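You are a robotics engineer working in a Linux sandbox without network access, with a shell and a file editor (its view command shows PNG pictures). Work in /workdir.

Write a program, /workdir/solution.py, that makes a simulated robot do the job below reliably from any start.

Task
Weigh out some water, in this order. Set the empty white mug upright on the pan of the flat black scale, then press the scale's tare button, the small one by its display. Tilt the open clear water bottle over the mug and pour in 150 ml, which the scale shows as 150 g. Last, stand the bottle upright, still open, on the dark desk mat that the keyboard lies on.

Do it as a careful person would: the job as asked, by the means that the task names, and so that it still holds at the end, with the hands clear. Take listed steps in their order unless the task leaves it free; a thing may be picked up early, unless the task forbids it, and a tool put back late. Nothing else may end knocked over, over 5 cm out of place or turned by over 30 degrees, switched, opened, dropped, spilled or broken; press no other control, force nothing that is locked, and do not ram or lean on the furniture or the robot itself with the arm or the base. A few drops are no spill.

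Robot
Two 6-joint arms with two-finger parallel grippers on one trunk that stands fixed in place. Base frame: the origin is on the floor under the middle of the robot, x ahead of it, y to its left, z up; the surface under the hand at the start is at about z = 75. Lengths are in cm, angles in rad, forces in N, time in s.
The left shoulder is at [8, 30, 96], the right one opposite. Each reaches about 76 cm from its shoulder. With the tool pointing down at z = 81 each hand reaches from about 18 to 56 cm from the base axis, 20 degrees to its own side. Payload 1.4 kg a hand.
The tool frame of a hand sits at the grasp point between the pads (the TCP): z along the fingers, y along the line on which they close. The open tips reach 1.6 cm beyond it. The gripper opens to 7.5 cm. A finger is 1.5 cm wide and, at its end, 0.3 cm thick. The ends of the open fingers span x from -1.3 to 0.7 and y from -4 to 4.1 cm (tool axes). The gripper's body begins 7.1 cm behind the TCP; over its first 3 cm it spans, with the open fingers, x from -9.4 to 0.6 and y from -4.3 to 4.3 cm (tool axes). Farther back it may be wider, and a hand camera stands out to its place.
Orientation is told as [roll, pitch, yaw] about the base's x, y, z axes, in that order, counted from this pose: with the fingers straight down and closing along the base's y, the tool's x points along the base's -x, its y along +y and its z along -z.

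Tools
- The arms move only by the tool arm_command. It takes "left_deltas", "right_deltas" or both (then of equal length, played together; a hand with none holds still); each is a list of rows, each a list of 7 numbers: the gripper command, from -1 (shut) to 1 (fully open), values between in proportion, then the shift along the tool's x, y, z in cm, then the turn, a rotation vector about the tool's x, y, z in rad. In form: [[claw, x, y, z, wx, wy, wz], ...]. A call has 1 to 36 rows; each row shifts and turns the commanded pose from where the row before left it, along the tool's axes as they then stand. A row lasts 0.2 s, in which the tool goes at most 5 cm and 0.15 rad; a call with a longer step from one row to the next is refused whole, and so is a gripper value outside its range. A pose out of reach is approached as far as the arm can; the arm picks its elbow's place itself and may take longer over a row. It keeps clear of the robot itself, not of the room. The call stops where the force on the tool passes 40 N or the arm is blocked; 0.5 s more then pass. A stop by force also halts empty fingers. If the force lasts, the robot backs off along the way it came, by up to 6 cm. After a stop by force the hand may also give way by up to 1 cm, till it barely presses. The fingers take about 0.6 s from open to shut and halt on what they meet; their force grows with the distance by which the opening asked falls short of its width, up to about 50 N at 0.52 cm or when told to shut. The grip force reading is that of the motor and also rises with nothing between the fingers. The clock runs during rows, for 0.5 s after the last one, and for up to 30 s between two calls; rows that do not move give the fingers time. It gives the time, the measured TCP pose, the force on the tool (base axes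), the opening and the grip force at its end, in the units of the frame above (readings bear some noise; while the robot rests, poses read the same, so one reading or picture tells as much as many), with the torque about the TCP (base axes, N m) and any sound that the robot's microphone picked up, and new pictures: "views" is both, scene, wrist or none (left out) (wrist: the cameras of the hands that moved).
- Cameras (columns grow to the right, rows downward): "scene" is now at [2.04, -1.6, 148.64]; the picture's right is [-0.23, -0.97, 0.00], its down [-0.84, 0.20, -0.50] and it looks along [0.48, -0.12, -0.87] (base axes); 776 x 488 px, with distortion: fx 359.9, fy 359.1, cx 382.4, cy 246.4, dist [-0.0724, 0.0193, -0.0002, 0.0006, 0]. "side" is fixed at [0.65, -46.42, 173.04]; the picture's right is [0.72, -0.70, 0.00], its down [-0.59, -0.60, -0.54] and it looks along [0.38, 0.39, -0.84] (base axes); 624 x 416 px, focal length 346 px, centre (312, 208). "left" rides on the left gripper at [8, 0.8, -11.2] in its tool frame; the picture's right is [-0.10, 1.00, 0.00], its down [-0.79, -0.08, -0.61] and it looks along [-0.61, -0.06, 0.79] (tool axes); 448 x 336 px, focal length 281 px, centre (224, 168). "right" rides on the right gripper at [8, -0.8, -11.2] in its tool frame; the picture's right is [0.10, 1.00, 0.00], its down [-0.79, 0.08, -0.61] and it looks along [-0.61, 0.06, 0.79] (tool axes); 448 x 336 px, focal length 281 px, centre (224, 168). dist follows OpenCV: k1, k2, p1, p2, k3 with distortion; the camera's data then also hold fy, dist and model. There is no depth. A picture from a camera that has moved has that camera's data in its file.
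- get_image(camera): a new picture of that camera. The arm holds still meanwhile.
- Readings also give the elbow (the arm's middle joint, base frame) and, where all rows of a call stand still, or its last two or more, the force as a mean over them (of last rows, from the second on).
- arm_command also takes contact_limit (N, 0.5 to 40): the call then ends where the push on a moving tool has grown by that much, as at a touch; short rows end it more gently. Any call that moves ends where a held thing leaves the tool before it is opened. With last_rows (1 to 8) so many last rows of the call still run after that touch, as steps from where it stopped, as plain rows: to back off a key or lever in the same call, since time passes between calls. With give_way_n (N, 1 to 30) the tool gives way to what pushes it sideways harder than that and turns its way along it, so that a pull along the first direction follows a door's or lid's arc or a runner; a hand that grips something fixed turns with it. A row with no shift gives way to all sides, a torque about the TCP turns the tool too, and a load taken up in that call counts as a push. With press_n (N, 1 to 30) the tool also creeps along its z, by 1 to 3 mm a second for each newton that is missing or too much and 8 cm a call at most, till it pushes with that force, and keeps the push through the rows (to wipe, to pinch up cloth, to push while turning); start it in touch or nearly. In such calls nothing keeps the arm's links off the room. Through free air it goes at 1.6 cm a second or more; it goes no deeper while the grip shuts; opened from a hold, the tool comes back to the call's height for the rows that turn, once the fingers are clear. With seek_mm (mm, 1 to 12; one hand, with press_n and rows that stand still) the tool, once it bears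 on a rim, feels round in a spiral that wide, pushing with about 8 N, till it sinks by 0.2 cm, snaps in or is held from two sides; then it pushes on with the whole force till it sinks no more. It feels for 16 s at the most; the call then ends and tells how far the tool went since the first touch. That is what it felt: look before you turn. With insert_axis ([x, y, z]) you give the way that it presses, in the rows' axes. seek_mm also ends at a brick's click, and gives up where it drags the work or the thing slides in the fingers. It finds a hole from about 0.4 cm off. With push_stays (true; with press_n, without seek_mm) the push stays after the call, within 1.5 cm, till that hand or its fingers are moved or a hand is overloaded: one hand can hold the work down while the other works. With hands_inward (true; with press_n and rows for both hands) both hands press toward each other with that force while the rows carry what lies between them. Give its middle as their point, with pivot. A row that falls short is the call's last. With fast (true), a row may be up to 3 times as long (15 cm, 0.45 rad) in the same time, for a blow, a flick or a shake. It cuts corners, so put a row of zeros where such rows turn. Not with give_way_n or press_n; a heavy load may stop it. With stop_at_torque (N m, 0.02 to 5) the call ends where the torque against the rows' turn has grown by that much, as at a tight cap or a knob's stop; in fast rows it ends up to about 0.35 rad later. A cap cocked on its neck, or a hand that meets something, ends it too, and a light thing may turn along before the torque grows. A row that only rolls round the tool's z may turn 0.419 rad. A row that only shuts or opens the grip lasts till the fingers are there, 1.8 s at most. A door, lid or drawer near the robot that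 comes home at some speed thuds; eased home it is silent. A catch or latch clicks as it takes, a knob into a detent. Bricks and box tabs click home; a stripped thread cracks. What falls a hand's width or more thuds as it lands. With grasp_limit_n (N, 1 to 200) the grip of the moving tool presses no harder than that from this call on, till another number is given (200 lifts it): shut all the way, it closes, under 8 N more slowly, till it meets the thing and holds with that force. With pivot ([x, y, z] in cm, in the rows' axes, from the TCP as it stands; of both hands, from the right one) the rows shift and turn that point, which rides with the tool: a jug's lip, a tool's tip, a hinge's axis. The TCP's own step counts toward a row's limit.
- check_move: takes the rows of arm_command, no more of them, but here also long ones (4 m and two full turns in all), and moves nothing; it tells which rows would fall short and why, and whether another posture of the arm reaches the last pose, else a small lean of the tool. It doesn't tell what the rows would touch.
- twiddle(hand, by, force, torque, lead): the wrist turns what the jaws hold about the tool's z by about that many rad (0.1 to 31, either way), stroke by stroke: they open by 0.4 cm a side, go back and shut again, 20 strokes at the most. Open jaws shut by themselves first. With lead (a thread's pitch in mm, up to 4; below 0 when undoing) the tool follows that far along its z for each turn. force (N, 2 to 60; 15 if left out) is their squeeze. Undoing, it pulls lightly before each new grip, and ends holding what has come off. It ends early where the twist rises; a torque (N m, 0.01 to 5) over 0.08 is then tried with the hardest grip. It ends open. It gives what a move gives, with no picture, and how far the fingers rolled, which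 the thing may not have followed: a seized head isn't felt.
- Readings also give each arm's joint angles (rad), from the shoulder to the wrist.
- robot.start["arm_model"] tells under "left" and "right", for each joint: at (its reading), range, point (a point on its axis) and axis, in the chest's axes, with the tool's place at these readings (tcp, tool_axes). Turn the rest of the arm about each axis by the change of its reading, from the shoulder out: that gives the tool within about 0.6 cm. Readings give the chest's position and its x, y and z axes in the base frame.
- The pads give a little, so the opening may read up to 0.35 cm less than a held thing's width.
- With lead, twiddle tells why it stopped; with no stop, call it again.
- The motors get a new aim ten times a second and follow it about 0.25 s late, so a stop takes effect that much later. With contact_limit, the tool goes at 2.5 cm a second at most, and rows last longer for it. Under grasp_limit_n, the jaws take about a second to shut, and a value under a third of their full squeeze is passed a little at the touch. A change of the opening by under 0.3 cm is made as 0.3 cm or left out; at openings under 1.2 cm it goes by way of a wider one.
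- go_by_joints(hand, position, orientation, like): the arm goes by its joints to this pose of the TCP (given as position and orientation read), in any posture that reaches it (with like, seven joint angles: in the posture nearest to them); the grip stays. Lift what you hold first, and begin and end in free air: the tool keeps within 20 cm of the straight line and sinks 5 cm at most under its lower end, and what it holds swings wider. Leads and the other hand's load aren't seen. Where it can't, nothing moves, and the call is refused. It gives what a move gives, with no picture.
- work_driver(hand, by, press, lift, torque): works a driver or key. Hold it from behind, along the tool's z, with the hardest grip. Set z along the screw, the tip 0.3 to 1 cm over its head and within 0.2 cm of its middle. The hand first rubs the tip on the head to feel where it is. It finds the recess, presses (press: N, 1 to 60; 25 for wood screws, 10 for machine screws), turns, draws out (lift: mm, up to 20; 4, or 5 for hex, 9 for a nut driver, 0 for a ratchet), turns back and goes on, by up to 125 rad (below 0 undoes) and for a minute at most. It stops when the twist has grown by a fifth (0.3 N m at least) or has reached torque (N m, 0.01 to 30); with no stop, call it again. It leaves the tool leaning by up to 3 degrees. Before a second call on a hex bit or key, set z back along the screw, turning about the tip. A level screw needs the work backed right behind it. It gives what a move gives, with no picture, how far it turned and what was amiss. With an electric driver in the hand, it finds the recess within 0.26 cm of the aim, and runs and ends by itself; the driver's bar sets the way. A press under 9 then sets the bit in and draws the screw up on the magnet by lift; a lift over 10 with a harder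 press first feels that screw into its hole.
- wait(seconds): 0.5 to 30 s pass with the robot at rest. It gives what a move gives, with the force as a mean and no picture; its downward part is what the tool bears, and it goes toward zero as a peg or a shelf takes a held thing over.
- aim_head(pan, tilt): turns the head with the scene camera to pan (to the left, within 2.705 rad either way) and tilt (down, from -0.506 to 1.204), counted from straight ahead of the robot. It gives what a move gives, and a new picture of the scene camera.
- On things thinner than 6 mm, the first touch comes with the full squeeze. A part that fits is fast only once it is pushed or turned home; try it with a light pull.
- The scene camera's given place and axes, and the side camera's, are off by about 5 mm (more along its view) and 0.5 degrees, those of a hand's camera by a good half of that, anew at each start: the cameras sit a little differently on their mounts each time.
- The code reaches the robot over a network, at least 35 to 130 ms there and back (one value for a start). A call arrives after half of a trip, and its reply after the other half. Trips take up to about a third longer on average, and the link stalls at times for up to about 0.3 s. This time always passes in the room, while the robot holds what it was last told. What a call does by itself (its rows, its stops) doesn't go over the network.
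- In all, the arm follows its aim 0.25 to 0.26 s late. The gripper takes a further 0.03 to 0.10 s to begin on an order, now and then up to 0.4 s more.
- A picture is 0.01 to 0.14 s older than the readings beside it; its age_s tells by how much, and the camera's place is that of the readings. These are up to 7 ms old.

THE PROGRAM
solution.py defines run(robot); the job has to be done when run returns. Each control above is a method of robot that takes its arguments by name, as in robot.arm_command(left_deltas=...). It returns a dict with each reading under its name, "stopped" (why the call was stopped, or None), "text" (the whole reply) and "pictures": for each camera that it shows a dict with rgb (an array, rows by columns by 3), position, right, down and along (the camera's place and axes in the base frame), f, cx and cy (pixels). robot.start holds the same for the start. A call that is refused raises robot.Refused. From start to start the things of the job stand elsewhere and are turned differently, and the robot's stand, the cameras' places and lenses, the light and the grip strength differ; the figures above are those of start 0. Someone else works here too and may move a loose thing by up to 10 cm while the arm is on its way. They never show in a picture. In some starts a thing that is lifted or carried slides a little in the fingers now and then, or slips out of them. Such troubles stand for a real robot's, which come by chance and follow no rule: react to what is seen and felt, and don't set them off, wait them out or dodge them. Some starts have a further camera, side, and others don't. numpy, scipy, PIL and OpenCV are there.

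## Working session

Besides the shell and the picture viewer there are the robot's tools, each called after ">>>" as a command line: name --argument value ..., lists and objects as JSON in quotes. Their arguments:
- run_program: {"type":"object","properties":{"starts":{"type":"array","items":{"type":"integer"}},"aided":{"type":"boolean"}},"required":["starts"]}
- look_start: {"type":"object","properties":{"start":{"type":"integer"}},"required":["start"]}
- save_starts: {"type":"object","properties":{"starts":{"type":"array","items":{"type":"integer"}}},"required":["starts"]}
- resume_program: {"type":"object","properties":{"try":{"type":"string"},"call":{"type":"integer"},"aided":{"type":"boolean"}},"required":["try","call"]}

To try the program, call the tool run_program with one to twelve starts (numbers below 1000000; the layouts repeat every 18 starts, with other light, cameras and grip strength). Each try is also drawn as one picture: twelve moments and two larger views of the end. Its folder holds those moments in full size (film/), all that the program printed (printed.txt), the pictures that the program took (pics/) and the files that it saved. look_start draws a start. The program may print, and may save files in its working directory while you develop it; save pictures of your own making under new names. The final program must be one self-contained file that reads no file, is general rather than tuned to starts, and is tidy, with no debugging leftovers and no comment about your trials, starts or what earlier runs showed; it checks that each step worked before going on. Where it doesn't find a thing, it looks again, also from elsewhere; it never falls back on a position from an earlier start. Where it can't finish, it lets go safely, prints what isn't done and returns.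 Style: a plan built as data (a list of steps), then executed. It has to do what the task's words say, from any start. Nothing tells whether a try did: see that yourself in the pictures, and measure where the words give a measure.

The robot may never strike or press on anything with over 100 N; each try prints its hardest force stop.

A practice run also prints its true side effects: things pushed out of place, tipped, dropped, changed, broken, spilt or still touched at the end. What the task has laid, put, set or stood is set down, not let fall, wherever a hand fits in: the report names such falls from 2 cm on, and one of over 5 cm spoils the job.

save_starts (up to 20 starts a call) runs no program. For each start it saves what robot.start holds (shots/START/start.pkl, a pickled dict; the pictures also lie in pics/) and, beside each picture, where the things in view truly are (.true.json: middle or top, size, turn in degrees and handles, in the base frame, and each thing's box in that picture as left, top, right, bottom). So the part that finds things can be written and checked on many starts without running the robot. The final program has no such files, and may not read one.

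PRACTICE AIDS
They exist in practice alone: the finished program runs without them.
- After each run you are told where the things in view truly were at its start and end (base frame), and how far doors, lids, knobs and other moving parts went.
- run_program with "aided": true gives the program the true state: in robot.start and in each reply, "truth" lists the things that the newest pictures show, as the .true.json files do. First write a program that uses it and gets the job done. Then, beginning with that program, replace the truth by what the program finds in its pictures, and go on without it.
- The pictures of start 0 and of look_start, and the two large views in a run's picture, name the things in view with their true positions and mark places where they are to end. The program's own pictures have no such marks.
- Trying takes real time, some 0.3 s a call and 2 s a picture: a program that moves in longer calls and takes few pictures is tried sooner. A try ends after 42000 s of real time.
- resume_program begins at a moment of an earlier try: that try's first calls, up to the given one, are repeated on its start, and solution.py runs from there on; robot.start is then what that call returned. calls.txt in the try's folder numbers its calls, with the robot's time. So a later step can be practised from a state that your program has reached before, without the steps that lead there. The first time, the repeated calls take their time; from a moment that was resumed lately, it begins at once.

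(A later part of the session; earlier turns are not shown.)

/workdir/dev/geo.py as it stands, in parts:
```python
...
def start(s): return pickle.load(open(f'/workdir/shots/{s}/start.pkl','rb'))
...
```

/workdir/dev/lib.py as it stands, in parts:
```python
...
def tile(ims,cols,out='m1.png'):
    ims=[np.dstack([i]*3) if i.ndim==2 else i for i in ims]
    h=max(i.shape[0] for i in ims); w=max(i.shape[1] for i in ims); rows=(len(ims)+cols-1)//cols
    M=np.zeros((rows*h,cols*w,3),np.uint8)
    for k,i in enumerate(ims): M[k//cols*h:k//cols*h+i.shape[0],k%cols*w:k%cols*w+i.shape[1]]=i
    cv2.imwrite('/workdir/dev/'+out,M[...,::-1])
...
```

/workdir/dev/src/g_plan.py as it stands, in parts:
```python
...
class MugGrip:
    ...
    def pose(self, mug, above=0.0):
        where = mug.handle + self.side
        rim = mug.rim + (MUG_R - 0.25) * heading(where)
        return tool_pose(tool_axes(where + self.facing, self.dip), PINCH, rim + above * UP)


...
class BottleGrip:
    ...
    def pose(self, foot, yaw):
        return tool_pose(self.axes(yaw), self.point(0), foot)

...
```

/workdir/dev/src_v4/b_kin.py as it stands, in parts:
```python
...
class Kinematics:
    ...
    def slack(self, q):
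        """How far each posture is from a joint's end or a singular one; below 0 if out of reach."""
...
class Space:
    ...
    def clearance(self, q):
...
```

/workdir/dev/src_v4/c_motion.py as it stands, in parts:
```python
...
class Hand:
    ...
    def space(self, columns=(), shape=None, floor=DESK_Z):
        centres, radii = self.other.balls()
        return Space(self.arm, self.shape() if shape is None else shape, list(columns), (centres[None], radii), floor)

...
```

```bash
cd /workdir/dev; python3 - <<'E'
from lib import *
S=pickle.load(open('/workdir/runs/027_start243/state.pkl','rb'))
rig=Rig(type('F',(),{'start':geo.start(9)})); rig.reading.update({k:v for k,v in S['wait'].items() if k!='pictures'})
L,R=rig.hands['left'],rig.hands['right']
print(L.q,L.arm.low,L.arm.high,L.arm.slack(L.q)); print('clear',L.space(floor=60).clearance(L.q[None]),'R',R.pose[:3,3])
print(np.array(geo.start(9)['arm_model']['left']['range']))
print([t for t in S['wait'].get('truth',[]) if 'bottle' in t['name']])
a=S['pic_scene']['rgb']; b=S['pic_side']['rgb']
tile([cv2.resize((255*(i/255.)**.6).astype(np.uint8),None,fx=2.2,fy=2.2,interpolation=cv2.INTER_CUBIC) for i in (a[40:300,140:480],b[60:320,150:490])],2)
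E
grep NUDGE ../runs/026_start243/log.txt | head -4 | cut -c1-150; grep "nudge" ../runs/026_start243/log.txt | head -3 | cut -c1-150
```

```text
[-0.41  0.68  1.92 -0.67 -0.81  1.28] [-2.3  -1.54  0.03 -1.54 -1.54 -2.06] [2.3  2.06 3.05 1.54 1.54 2.06] [0.64]
clear [2.94] R [35.15 -1.69 88.76]
[[-2.58  3.02]
 [-1.54  2.06]
 [ 0.    0.  ]
 [ 0.03  3.05]
 [-1.54  1.54]
 [ 0.03  3.11]
 [-2.06  2.06]]
[{'name': 'water bottle', 'centre': [54.9, -0.3, 88.3], 'size': [6.4, 6.4, 21.3], 'yaw': -82.0, 'tilt': 53, 'foot_top_z': [78.9, 97.7]}]
      NUDGE t 135.7 cmd 62.28 meas 62.28 step [2.] miss [0.13 0.3  0.01] off [-0.02 -0.54 -2.04]
      NUDGE t 136.8 cmd 63.78 meas 63.78 step [2.] miss [ 0.13  0.28 -0.34] off [-0.05 -0.57 -1.99]
      NUDGE t 137.9 cmd 66.67 meas 66.67 step [2.] miss [ 0.07  0.16 -1.43] off [-0.08 -0.63 -1.94]
      NUDGE t 139.1 cmd 67.98 meas 67.98 step [2.] miss [ 0.05  0.17 -0.54] off [-0.08 -0.63 -1.9 ]
#98 t136.8 pour_water/nudge l n1 [57.23 -1.54 92.53] F [-3.6  1.5 -4.3] w 5.76 12.8 
#101 t137.9 pour_water/nudge l n1 [57.56 -1.43 93.39] F [-3.   1.  -1.4] w 5.76 12.7 
#104 t139.1 pour_water/nudge l n1 [57.68 -1.44 92.38] F [-5.5  2.1 -1.5] w 5.76 12.6 
```

View /workdir/dev/m1.png

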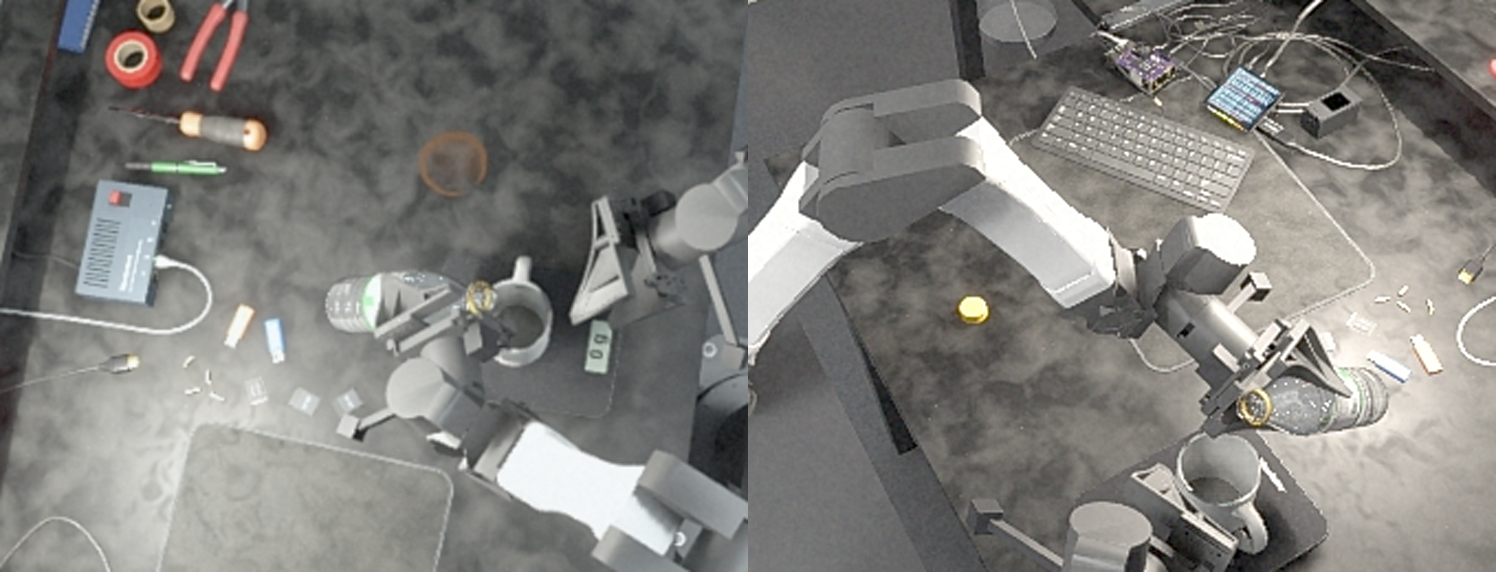

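```bash
cd /workdir/dev; ls src; wc -l src/*; cat build.sh
```

```text
a_head.py
b_kin.py
c_motion.py
d_view.py
e_outline.py
f_find.py
f_read.py
g_plan.py
h_job.py
  119 src/a_head.py
  144 src/b_kin.py
  240 src/c_motion.py
   71 src/d_view.py
  176 src/e_outline.py
  200 src/f_find.py
   87 src/f_read.py
  290 src/g_plan.py
  678 src/h_job.py
 2005 total
#!/bin/bash
# build.sh [extra dev file]: concatenate the parts into solution.py
cd /workdir/dev; cat src/*.py $@ > ../solution.py; python3 -m py_compile ../solution.py && wc -l ../solution.py
```

```bash
cd /workdir/dev; cat src/a_head.py src/c_motion.py
```

```text
"""Weigh out 150 g of water: mug onto the scale, tare, pour, bottle onto the desk mat.

Lengths are in cm and angles in rad.  Poses are 4 x 4 matrices in the robot's base frame.
"""
import itertools
from collections.abc import Callable
from contextlib import suppress
from dataclasses import dataclass, field
from functools import cache, cached_property, partial

import cv2
import numpy as np
from scipy import ndimage
from scipy.interpolate import CubicSpline
from scipy.spatial.transform import Rotation

TARGET_G = 150
HANDS = ("left", "right")
UP = np.array([0.0, 0.0, 1.0])

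# Sizes of the things of the job.
DESK_Z = 75.0
MUG_R, MUG_H = 3.9, 9.5
BOTTLE_R, BOTTLE_H = 3.2, 21.3
BOTTLE_SIDE = ((0, 13.6, 19.3, BOTTLE_H), (BOTTLE_R, BOTTLE_R, 1.3, 1.3))     # heights and radii
LABEL = 6.55, 11.3                          # the lower and upper edge of the bottle's label
GRIPPED_R = 2.9                             # its radius as it shows between the fingers
RING_R, RING_H = 1.38, 19.9                 # the yellow ring round its neck
SCALE_H = 1.8
MAT_SIZE, MAT_H = (32.2, 43.0), 0.3
KEY_PITCH, KEY_H = 1.8, 1.5
DISPLAY, DISPLAY_SIZE = np.array([-10.4, 0, 0]), (2.55, 6.2)     # from the middle of the pan
BUTTON, LOGO = np.array([-10.4, -5.5, 0.3]), np.array([7.2, 0, 0])


class Trouble(Exception):
    """A step did not work."""


SETBACK = (Trouble, ValueError, cv2.error)          # also a computation that fails on what the pictures gave


# ---------------------------------------------------------------- geometry

def unit(v):
    v = np.asarray(v, float)
    return v / np.linalg.norm(v, axis=-1, keepdims=True)


def wrap(angle):
    return (angle + np.pi) % (2 * np.pi) - np.pi


def all_round(step):
    """Bearings so many degrees apart."""
    return np.radians(np.arange(-180, 180, step))


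def heading(angle):
    return np.array([np.cos(angle), np.sin(angle), 0.0])


def bearing(v):
    return np.arctan2(v[1], v[0])


def at_height(p, z):
    return np.array([p[0], p[1], z], float)


def turn(rotvec):
    return Rotation.from_rotvec(rotvec).as_matrix()


def frame(axes=None, origin=(0, 0, 0)):
    pose = np.eye(4)
    if axes is not None:
        pose[:3, :3] = axes
    pose[:3, 3] = origin
    return pose


def apply(pose, points):
    return np.asarray(points, float) @ pose[:3, :3].T + pose[:3, 3]


def shifted(pose, shift):
    return frame(origin=shift) @ pose


def level(pose, z=None):
    """The pose set upright, at height z if that is given."""
    return frame(turn(bearing(pose[:3, 0]) * UP), at_height(pose[:3, 3], pose[2, 3] if z is None else z))


def tool_axes(yaw, dip):
    """Fingers that point to `yaw`, `dip` below the horizon, and close level."""
    z = np.cos(dip) * heading(yaw) - np.sin(dip) * UP
    y = heading(yaw + np.pi / 2)
    return np.column_stack([np.cross(y, z), y, z])


def tool_pose(axes, point, target):
    """The pose with these axes that has `point` (tool frame) at `target`."""
    return frame(axes, np.asarray(target, float) - axes @ np.asarray(point, float))


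def difference(a, b):
    """Shift and rotation vector that lead from pose a to pose b, in a's axes."""
    step = np.linalg.inv(a) @ b
    return step[:3, 3], Rotation.from_matrix(step[:3, :3]).as_rotvec()


def between(a, b, cm=1.5, rad=0.08):
    """Poses on the straight way from a (left out) to b."""
    shift, rot = difference(a, b)
    n = max(1, int(np.ceil(max(np.linalg.norm(shift) / cm, np.linalg.norm(rot) / rad))))
    return [a @ frame(turn(rot * k / n), shift * k / n) for k in range(1, n + 1)]


# ---------------------------------------------------------------- paths

MIN_SLACK = 0.06
FREE_Z = DESK_Z + BOTTLE_H + 0.7            # nothing within reach stands higher


def joint_line(a, b, step=0.05):
    return np.linspace(a, b, 2 + int(np.abs(b - a).max() / step))


def find_path(start, goal, passable, box, tries=600):
    """Corners of a way between two points of a search space, by two trees that grow together."""
    if passable(start, goal):
        return [start, goal]
    rng = np.random.default_rng(0)
    trees = [[(start, None)], [(goal, None)]]

    def grow(tree, point, reach):
        near = min(range(len(tree)), key=lambda i: np.linalg.norm(tree[i][0] - point))
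        origin = tree[near][0]
        point = origin + (point - origin) * min(1, reach / (np.linalg.norm(point - origin) + 1e-9))
        if not passable(origin, point):
            return False
        tree.append((point, near))
        return True

    def branch(tree):
        points, index = [], len(tree) - 1
        while index is not None:
            point, index = tree[index]
            points.append(point)
        return points

    for k in range(tries):
        one, other = trees[k % 2], trees[1 - k % 2]
        if grow(one, rng.uniform(*box), rng.uniform(0.2, 1.0)) and grow(other, one[-1][0], np.inf):
            corners = branch(trees[0])[::-1] + branch(trees[1])[1:]
            for _ in range(30):
                fine = np.concatenate([np.linspace(a, b, 4)[:-1] for a, b in zip(corners, corners[1:])] + [[goal]])
                i, j = np.sort(rng.choice(len(fine), 2, replace=False))
                if i // 3 < (j - 1) // 3 and passable(fine[i], fine[j]):
                    corners = corners[:(i + 2) // 3] + [fine[i], fine[j]] + corners[j // 3 + 1:]
            return corners
    return None


def plan_way(space, start, goal, to_joints, box, margin):
    """Joint angles along a free way.  Near its ends it may be as tight as the ends are."""
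    ends = to_joints(np.array([start, goal]))
    tight, stiff = space.clearance(ends) - 0.3, space.arm.slack(ends) - 0.02
    if not np.isfinite(ends).all():
        return None

    def passable(a, b):
        points = joint_line(a, b)
        away = np.linalg.norm(points[:, None] - np.array([start, goal]), axis=-1)
        q = to_joints(points)
        return bool((space.arm.slack(q) >= np.minimum(MIN_SLACK, (stiff + 0.3 * away).min(1))).all()
                    and (space.clearance(q) >= np.minimum(margin, (tight + 4 * away).min(1))).all())

    corners = find_path(start, goal, passable, box)
    if corners is None:
        return None
    return to_joints(np.concatenate([joint_line(a, b) for a, b in zip(corners, corners[1:])]))


def plan_carry(space, here, goal):
    """Poses, as low as may be, that take a load to `goal` untipped: it only shifts and turns about the vertical."""
    spin = wrap(bearing(goal[:3, 1]) - bearing(here[:3, 1]))
    start, end = np.append(here[:3, 3] / 20, 0), np.append(goal[:3, 3] / 20, spin)

    def joints(points):
        poses = np.tile(np.eye(4), (len(points), 1, 1))
        poses[:, :3, :3], poses[:, :3, 3] = turn(points[:, 3:] * UP) @ here[:3, :3], points[:, :3] * 20
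        return space.arm.joints(poses)

    for rise in (0.0, 0.25, 0.7):
        low, high = np.minimum(start, end) - (0.7, 0.7, 0, 0.7), np.maximum(start, end) + (0.7, 0.7, rise, 0.7)
        way = plan_way(space, start, end, joints, (low, high), 1.5)
        if way is not None:
            return [*space.arm.poses(way[:-1]), goal]
    return None


# ---------------------------------------------------------------- the robot

class Hand:
    """One arm with its gripper and camera."""

    def __init__(self, rig, name):
        self.rig, self.name = rig, name
        self.arm = Kinematics(rig.reading["arm_model"][name], np.array(rig.reading["chest position"]))
        self.opening = 7.5          # the opening last asked for
        self.camera = np.linalg.inv(self.pose) @ View(name, rig.reading["pictures"][name]).pose
        self.load = None            # balls of what it holds, in the tool frame

    def read(self, what):
        return np.array(self.rig.reading[f"{self.name}_{what}"])

    @property
    def pose(self):
        axes = Rotation.from_euler("xyz", self.read("orientation")).as_matrix() @ np.diag([-1.0, 1, -1])
        return frame(axes, self.read("position"))

    @property
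    def q(self):
        return self.arm.joints(self.pose)[0]

    @property
    def width(self):
        return float(self.read("gripper_width"))

    def shape(self, opening=None):
        balls = hand_balls(self.width if opening is None else opening)
        return balls if self.load is None else np.vstack([balls, self.load])

    @property
    def other(self):
        return next(hand for hand in self.rig.hands.values() if hand is not self)

    def balls(self, shape=None):
        centres, radii = self.arm.balls(self.q, self.shape() if shape is None else shape)
        return centres[0], radii

    def space(self, columns=(), shape=None, floor=DESK_Z):
        centres, radii = self.other.balls()
        return Space(self.arm, self.shape() if shape is None else shape, list(columns), (centres[None], radii), floor)

    def send(self, steps, **options):
        """Play (shift, rotation vector) steps; tells whether they ran to their end."""
        claw = float(np.clip(self.opening / 3.75 - 1, -1, 1))
        rows = [[claw, *map(float, shift), *map(float, rot)] for shift, rot in steps]
        for k in range(0, len(rows), 36):
            if self.rig.call("arm_command", **{f"{self.name}_deltas": rows[k:k + 36]}, **options)["stopped"]:
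                return False
        return True

    def grip(self, opening, **options):
        self.opening = opening
        self.send([(np.zeros(3), np.zeros(3))] * 2, **options)

    def follow(self, poses, speed=1.0, **options):
        """Go through these poses, easing in and out; speed 1 is 15 cm or 0.6 rad a second."""
        poses = [self.pose, *poses]
        steps = [difference(a, b) for a, b in zip(poses, poses[1:])]
        cost = [max(np.linalg.norm(s) / 3.0, np.linalg.norm(r) / 0.12, 1e-6) / speed for s, r in steps]
        marks = np.concatenate([[0], np.cumsum(cost)])
        n = int(np.ceil(marks[-1] + min(2.0, marks[-1])))
        pace = np.minimum(np.minimum(np.arange(1, n + 1), np.arange(n, 0, -1)), 3)
        aims = [poses[0]]
        for mark in np.cumsum(pace) / pace.sum() * marks[-1]:
            k = min(np.searchsorted(marks, mark) - 1, len(steps) - 1)
            part = (mark - marks[k]) / cost[k]
            aims.append(poses[k] @ frame(turn(steps[k][1] * part), steps[k][0] * part))
        return self.send([difference(a, b) for a, b in zip(aims, aims[1:])], **options)

    def settle(self, goal, within=0.25):
        """Make up for the sag and friction of the joints."""
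        for _ in range(3):
            shift, rot = difference(self.pose, goal)
            if np.linalg.norm(shift) < within and np.linalg.norm(rot) < within / 10:
                return
            if np.linalg.norm(shift) > 7 or not self.follow([goal], 0.5):
                raise Trouble(f"the {self.name} hand did not get where it should")

    def move(self, poses, speed=1.0, within=0.6):
        if not self.follow(poses, speed):
            raise Trouble(f"the {self.name} hand was stopped: {self.rig.reading['stopped']}")
        self.settle(poses[-1], within)

    def line(self, goal, speed=0.6, within=0.25):
        self.move(between(self.pose, goal), speed, within)

    def travel(self, goal, space, within=0.6):
        """Take the empty hand to a pose round whatever stands in the way."""
        start, end = self.q, self.arm.joints(goal)[0]
        low = np.maximum(np.minimum(start, end) - 0.8, self.arm.low)
        high = np.minimum(np.maximum(start, end) + 0.8, self.arm.high)
        for margin in (4.0, 2.5, 1.5):
            way = plan_way(space, start, end, lambda q: q, (low, high), margin)
            if way is not None:
                return self.move(list(self.arm.poses(way)), 1.0, within)
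        raise Trouble(f"the {self.name} hand finds no free way")

    def lower(self, rest):
        """Bring the load down, to about `rest`, till the hand no longer sinks when it is asked to."""
        aim = shifted(rest, -0.3 * UP)
        for _ in range(5):
            before = self.pose[2, 3]
            if not self.follow(between(self.pose, aim), 0.25, contact_limit=22) or before - self.pose[2, 3] < 0.4:
                return
            aim = frame(rest[:3, :3], at_height(rest[:3, 3], self.pose[2, 3] - 1.1))

    def rise(self):
        """Draw the hand straight up over all that stands, leaning it outward only as far as the wrist needs."""
        here = self.pose
        centres, radii = self.balls()
        top = here[2, 3] + FREE_Z + 1.5 - (centres[:, 2] - radii)[LINK_BALLS:].min()
        out = unit(at_height(here[:3, 3] - self.arm.base, 0))
        poses = []
        for z in np.arange(here[2, 3] + 1, top + 0.5):
            leans = [frame(turn(np.cross(out, UP) * a) @ here[:3, :3], at_height(here[:3, 3], z) + 6 * a * out)
                     for a in np.arange(0, 1.5, 0.02)]
            poses.append(leans[int(np.argmax(np.minimum(self.arm.slack(self.arm.joints(leans)), 0.1)))])
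        if poses:
            self.move(poses, 0.7, 1.0)


class Rig:
    """The robot with its latest readings."""

    def __init__(self, robot):
        self.robot, self.reading = robot, dict(robot.start)
        self.room_cameras = [name for name in ("scene", "side") if name in robot.start["pictures"]]
        self.hands = {name: Hand(self, name) for name in HANDS}

    def call(self, tool, **arguments):
        try:
            reply = getattr(self.robot, tool)(**arguments)
        except self.robot.Refused as refusal:
            raise Trouble(f"{tool} was refused: {refusal}") from refusal
        self.reading.update(reply)
        return reply

    def wait(self, seconds):
        self.call("wait", seconds=seconds)

    def balls(self):
        return np.vstack([np.column_stack(hand.balls(hand_balls(hand.width))) for hand in self.hands.values()])

    def picture(self, camera):
        return self.call("get_image", camera=camera)["pictures"][camera]

    def look(self, camera):
        return View(camera, self.picture(camera), self.balls())

    def look_round(self):
        return [self.look(camera) for camera in self.room_cameras]
```

```bash
cd /workdir/dev; cat src/g_plan.py
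```

```text
# ---------------------------------------------------------------- choosing poses

CLUTTER_Z = DESK_Z + 1.8                    # top of the flat things that lie about
PINCH = np.array([-1.2, 0, -0.85])          # the point of the fingers that meets the mug's rim
TIP = np.array([-0.3, 0, 1.6])
PINCH_OPENING = 4.2
LIFT, HOVER = 4.0, 3.2                      # the bottle over the desk, and over the mat
TILTS = np.radians([0, 12, 24, 36, 48, 55, 62, 71, 80, 88, 96, 102])
SAFE_TILT = TILTS[6]                        # no water runs yet
FIELD_OF_VIEW = np.array([0.67, 0.53])      # half angles of a hand's camera


def merit(space, poses, roomy=3.0):
    """Ease of each row of poses: 1 or more if it is roomy, below 0 if it is not to be tried."""
    poses = np.asarray(poses)
    q = space.arm.joints(poses).reshape(len(poses), -1, 6)
    value = (space.arm.slack(q.reshape(-1, 6)).reshape(q.shape[:2]).min(1) - MIN_SLACK) / 0.2
    for k in np.array_split(np.flatnonzero(value > 0), 1 + (value > 0).sum() * q.shape[1] // 50):
        if len(k):
            gap = space.clearance(q[k].reshape(-1, 6)).reshape(len(k), -1).min(1)
            value[k] = np.minimum(value[k], (gap - 0.15 * roomy) / (0.85 * roomy))
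    return np.minimum(value, 1 + 0.1 * (value - 1))


def best_of(options, merits, costs=0.0):
    """The option that is easiest for its cost: (merit, option)."""
    k = int(np.argmax(np.where(merits > 0, merits - np.asarray(costs), -9)))
    return merits[k], options[k]


def ranked(options, merits, costs):
    """The options that may be tried, the easiest for its cost first: (its merit less its cost, option)."""
    worth = merits - np.asarray(costs)
    return [(worth[k], options[k]) for k in np.argsort(-worth, kind="stable") if merits[k] > 0]


def sight_gap(eye, points, balls):
    """By how much the lines of sight from `eye` to the points miss all of the balls."""
    lines, centres = np.asarray(points, float) - eye, balls[:, :3] - eye
    along = np.clip(lines @ centres.T / (lines * lines).sum(-1)[..., None], 0, 1)
    return (np.linalg.norm(along[..., None] * lines[..., None, :] - centres, axis=-1) - balls[:, 3]).min(-1)


def in_sight(hand, poses, targets, opening):
    """For each pose of the hand: 1 if its camera sees all targets well past the fingers, below 0 if not."""
    cameras = np.asarray(poses) @ hand.camera
    seen = (targets - cameras[:, None, :3, 3]) @ cameras[:, :3, :3]
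    border = (FIELD_OF_VIEW - abs(np.arctan2(seen[..., :2], seen[..., 2:]))).min((1, 2))
    past = sight_gap(hand.camera[:3, 3], apply(hand.camera, seen), hand_balls(opening)[:-4]).min(1) / 15
    return np.minimum(np.minimum(border, past) / 0.12, 1)


def circle(centre, radius, n=8):
    return centre + radius * Kinematics.ray(np.arange(n) * 2 * np.pi / n, np.full(n, np.pi / 2))


def display_corners(scale):
    return apply(scale, DISPLAY + np.array([(1, 1, 0), (1, -1, 0), (-1, -1, 0), (-1, 1, 0)]) * (*DISPLAY_SIZE, 0) / 2)


def bottle_columns(foot):
    return [(foot, BOTTLE_R, foot[2] + 15), (foot, 2.6, foot[2] + 17.5), (foot, 1.8, foot[2] + BOTTLE_H)]


def balls_in(pose, balls):
    """Balls of the base frame as the tool at `pose` sees them."""
    return np.column_stack([apply(np.linalg.inv(pose), balls[:, :3]), balls[:, 3]])


@dataclass
class Mug:
    foot: np.ndarray
    handle: float

    @property
    def rim(self):
        return self.foot + MUG_H * UP

    @property
    def columns(self):
        return [(self.foot, MUG_R, self.rim[2]), (self.foot + 5.7 * heading(self.handle), 2.0, self.rim[2] - 0.5)]

    @property
    def balls(self):
        return np.array([[*(self.foot + h * UP), MUG_R] for h in (3.9, 7.0)]
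                        + [[*(self.foot + 5.7 * heading(self.handle) + 5.5 * UP), 2.6]])


@dataclass
class MugGrip:
    """A pinch of the mug's wall from above, `side` round from its handle."""
    side: float
    facing: float
    dip: float
    squeeze = 200               # N

    def pose(self, mug, above=0.0):
        where = mug.handle + self.side
        rim = mug.rim + (MUG_R - 0.25) * heading(where)
        return tool_pose(tool_axes(where + self.facing, self.dip), PINCH, rim + above * UP)


def plan_mug_goal(space, grip, mug, scale):
    """How the mug is to stand on the pan, best with its handle away from the display: (merit, goal)."""
    spins = np.radians(np.arange(-120, 121, 15))
    goals = [Mug(scale[:3, 3], mug.handle + spin) for spin in spins]
    aside = bearing(scale[:3, 0]) - 0.7
    merits = merit(space, [[grip.pose(goal, h) for h in (0, 6)] for goal in goals])
    costs = 0.08 * abs(spins) + 0.3 * np.maximum(abs(wrap(mug.handle + spins - aside)) - 0.8, 0)
    return best_of(goals, np.where(merits > 0, np.maximum(merits - costs, 0.01), -1))


def plan_pinch(space, mug, scale):
    """The best pinch for this arm to take the mug to the pan with: (merit, grip)."""
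    grips = [MugGrip(*g) for g in itertools.product(np.radians(np.arange(60, 301, 15)), (-np.pi / 2, np.pi / 2),
                                                    np.radians([70, 82, 58, 48]))]
    picks = merit(space, [[g.pose(mug, h) for h in (0, 7)] for g in grips])
    puts = [plan_mug_goal(space, g, mug, scale)[0] if pick > 0 else -1 for g, pick in zip(grips, picks)]
    costs = [0.6 * abs(g.dip - 1.22) + 4 * max(0, 1 - g.dip) + 0.15 * max(0, 1.6 - abs(wrap(g.side))) for g in grips]
    return best_of(grips, np.minimum(picks, puts), costs)


def plan_press(hand, space, scale, tried):
    """The best axes, unlike those tried, for shut fingers on the button with the display in sight: (merit, axes)."""
    options = [tool_axes(yaw, dip) for yaw in all_round(10) for dip in np.radians([86, 78, 70, 60])]
    poses = np.array([[tool_pose(axes, TIP, apply(scale, BUTTON) + h * UP) for h in (0, 2, 5)] for axes in options])
    sight = np.minimum(*(in_sight(hand, poses[:, k], display_corners(scale), 0) for k in (1, 2)))
    steep = unit((poses[:, 2] @ hand.camera)[:, :3, 3] - apply(scale, DISPLAY))[:, 2]
    alike = [max([0] + [axes[:, 1] @ other[:, 1] - 0.6 for other in tried]) for axes in options]
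    costs = 0.5 * (1 - sight) + 2 * np.maximum(0.85 - steep, 0) + 3 * np.array(alike)
    return best_of(options, merit(space, poses, 2.5), costs)


@dataclass
class BottleGrip:
    """A grip round the bottle, `height` above its foot and `depth` behind the TCP, the fingers `dip` below the horizon.

    With no roll, the hand's camera is below the fingers."""
    dip: float
    height: float
    depth: float
    roll: float = 0.0

    @property
    def squeeze(self):
        """In N, for a thin wall; more with the hand rolled over, when its body does not keep the bottle from pivoting."""
        return 17 if self.roll else 14

    def axes(self, yaw):
        return tool_axes(yaw, self.dip) @ turn(self.roll * UP)

    def point(self, height):
        """The point of the bottle's axis at this height, in the tool frame."""
        return self.axes(0)[2] * (height - self.height) - self.depth * UP

    def pose(self, foot, yaw):
        return tool_pose(self.axes(yaw), self.point(0), foot)

    @cached_property
    def balls(self):
        heights = (3.2, 5.5, 8, 10.5, 13, 15, 16.7, 18.3, 20)
        return np.array([[*self.point(h), np.interp(h, *BOTTLE_SIDE) + 0.25 * (h > 4)] for h in heights])

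    @cached_property
    def shape(self):
        return np.vstack([hand_balls(2 * BOTTLE_R), self.balls])


BOTTLE_GRIPS = [BottleGrip(np.radians(dip), *rest) for dip, *rest in
                ((21, 9.3, 1.0), (15, 10.6, 1.1), (28, 8.8, 0.5), (28, 9.3, 1.0, np.pi), (38, 9.7, 0.6, np.pi))]


@dataclass
class Approach:
    """The way of the open hand to a grip on the bottle, rising by `slope` as it backs off."""
    grip: BottleGrip
    yaw: float
    slope: float

    def pose(self, foot, back=0.0):
        return shifted(self.grip.pose(foot, self.yaw), back * (self.slope * UP - heading(self.yaw)))


def plan_approach(space, grip, foot, facing, step=5):
    """The best approach to a bottle that stands at `foot`: (merit, approach)."""
    options = [Approach(grip, yaw, slope) for yaw in all_round(step) for slope in (0.15, 0.5, 1.0)]
    poses = [[o.pose(foot, back) for back in (0, 2.5, 5, 8)] + [o.pose(foot + LIFT * UP)] for o in options]
    costs = [0.12 * abs(wrap(o.yaw - facing)) + 0.25 * o.slope for o in options]
    return best_of(options, merit(space, poses, 2.5), costs)


def plan_stand(hand_space, load_space, grip, spots, rooms, here):
    """The best of the free spots on the mat to which the bottle can be carried: (spot, approach), or None."""
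    costs = 0.25 * np.maximum(7.5 - rooms, 0) + 0.015 * np.linalg.norm(spots - here[:3, 3], axis=1)
    order = np.argsort(costs)[:40]
    merits, approaches = zip(*(plan_approach(hand_space, grip, spots[k], bearing(here[:3, 2]), 10) for k in order))
    for _, (spot, approach) in ranked(list(zip(spots[order], approaches)), np.array(merits), costs[order])[:12:3]:
        if plan_carry(load_space, here, approach.pose(spot + HOVER * UP)):
            return spot, approach
    return None


def mouth_track(grip, twist, handle):
    """How far the mouth stays back from the middle of the mug's rim, and above it, at each of TILTS.

    `handle` is the bearing of the mug's handle, counted from the way in which the bottle tips."""
    middles, widths, tops = map(np.array, zip(*Mug(-MUG_H * UP, handle).columns))

    def above(tilt, back):
        axes = turn((0, tilt, 0)) @ grip.axes(twist)
        centres, radii = (grip.shape[:, :3] - grip.point(BOTTLE_H)) @ axes.T - (back, 0, 0), grip.shape[:, 3]
        side = np.maximum(np.linalg.norm((centres - middles[:, None])[..., :2], axis=-1) - widths[:, None], 0)
        reach = radii + (2.8 if tilt <= SAFE_TILT else 1.2)
        over_mug = (tops[:, None] + np.sqrt(np.maximum(reach ** 2 - side ** 2, 0)) - centres[:, 2])[side < reach]
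        over_pan = radii + 2.8 - MUG_H - centres[:, 2]
        return np.concatenate([over_mug, over_pan]).max()

    throw = 0.75 * np.sqrt(above(TILTS[8], 1.5) - 1.1)          # how far the stream carries as it falls to the rim
    backs = np.interp(np.degrees(TILTS), (0, 48, 64), (13, throw + 0.7, throw))
    return np.array([(back, above(tilt, back)) for tilt, back in zip(TILTS, backs)])


@dataclass
class Pour:
    """The bottle tips towards `toward`; upright, the fingers point `twist` round from there."""
    grip: BottleGrip
    toward: float
    twist: float
    track: np.ndarray

    def mouth(self, rim, tilt):
        back, above = (np.interp(tilt, TILTS, values) for values in self.track.T)
        return rim - back * heading(self.toward) + above * UP

    def pose(self, rim, tilt):
        axes = turn(tilt * heading(self.toward + np.pi / 2)) @ self.grip.axes(self.toward + self.twist)
        return tool_pose(axes, self.grip.point(BOTTLE_H), self.mouth(rim, tilt))

    def resembles(self, other):
        return (self.grip.roll == other.grip.roll and abs(wrap(self.toward - other.toward)) < 0.35
                and abs(self.twist - other.twist) < 0.6)


def plan_pours(arm, grip, mug, scale):
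    """Ways to tip the bottle, ranked: best with its mouth low, its weight on a finger and the display left free."""
    options = [Pour(grip, toward, twist, mouth_track(grip, twist, mug.handle - toward))
               for toward in all_round(7.5) for twist in np.radians([35, 45, 60, 75, 90, -35, -45, -60, -75, -90])]
    poses = [[o.pose(mug.rim, tilt) for tilt in TILTS] for o in options]
    body, handle = mug.columns
    merits = np.minimum(merit(Space(arm, grip.shape, [body], floor=CLUTTER_Z), poses, 1.2),
                        merit(Space(arm, grip.shape, [handle], floor=DESK_Z), poses))
    sideways = np.array([np.cos(o.toward - bearing(scale[:3, 0])) for o in options])
    pivoting = (2.5 if grip.roll else 0.5) * np.cos([o.twist for o in options])
    costs = 0.7 * np.maximum(sideways + 0.2, 0) + pivoting + [0.12 * o.track[7:10, 1].mean() for o in options]
    return ranked(options, merits, costs)


def plan_watch(hand, columns, scale, mug, pour, pourer):
    """Poses, the best first, from which the free hand sees the display and the bottle's mouth over the mug."""
    rng, n = np.random.default_rng(1), 50000
    display = apply(scale, DISPLAY)
    rings = [apply(pour.pose(mug.rim, tilt), pour.grip.point(RING_H)) for tilt in (SAFE_TILT, TILTS[8])]
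    targets = np.array([*display_corners(scale), mug.rim, *rings])
    away, elevation = rng.uniform(20, 38, n), rng.uniform(*np.radians([42, 80]), n)
    eyes = display + away[:, None] * Kinematics.ray(rng.uniform(-np.pi, np.pi, n), np.pi / 2 - elevation)
    along = unit(unit(targets[2:6] - eyes[:, None]).mean(1) + rng.normal(0, 0.2, (n, 3)))
    right = unit(np.cross(UP, along))
    right = unit(right + np.tan(rng.uniform(-1.2, 1.2, (n, 1))) * np.cross(along, right))
    cameras = np.tile(np.eye(4), (n, 1, 1))
    cameras[:, :3, :3], cameras[:, :3, 3] = np.stack([right, np.cross(along, right), along], -1), eyes
    poses = cameras @ np.linalg.inv(hand.camera)
    sight = np.concatenate([in_sight(hand, part, targets, 7.5) for part in np.array_split(poses, n // 500)])
    cost = 0.04 * away + 0.05 * np.maximum(away - 32, 0) + 2.5 * np.maximum(abs(elevation - np.radians(64)) - 0.2, 0)
    cost += np.maximum(0.55 - abs(unit(rings[0] - eyes) @ heading(pour.toward)), 0)
    keep = np.flatnonzero((sight > 0.15) & (hand.arm.slack(hand.arm.joints(poses)) > 0.12))
    keep = keep[np.argsort((cost - sight)[keep])[:1500]]
    if not len(keep):
        return []
    poses, eyes, sight, cost = poses[keep], eyes[keep], sight[keep], cost[keep]

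    tipped = [pour.pose(mug.rim, tilt) for tilt in np.radians([0, 25, 50, 70, 90])]
    space = Space(hand.arm, hand_balls(7.5), columns, pourer.arm.sweep(tipped, pour.grip.shape), CLUTTER_Z)
    ease = merit(space, poses[:, None], 4.5)
    centres, radii = pourer.arm.balls(pourer.arm.joints(tipped[2:]), pour.grip.shape)
    blocks = np.column_stack([centres[:, :-5].reshape(-1, 3), np.tile(radii[:-5] - 0.6, 3)])
    gaps = np.array([min(*sight_gap(eye, targets, blocks), *sight_gap(eye, targets[:4], mug.balls)) for eye in eyes])
    score = np.minimum.reduce([sight, ease, gaps / 1.5]) - cost
    return [poses[k] for k in np.argsort(-score) if ease[k] > 0.25 and gaps[k] > 0]
```

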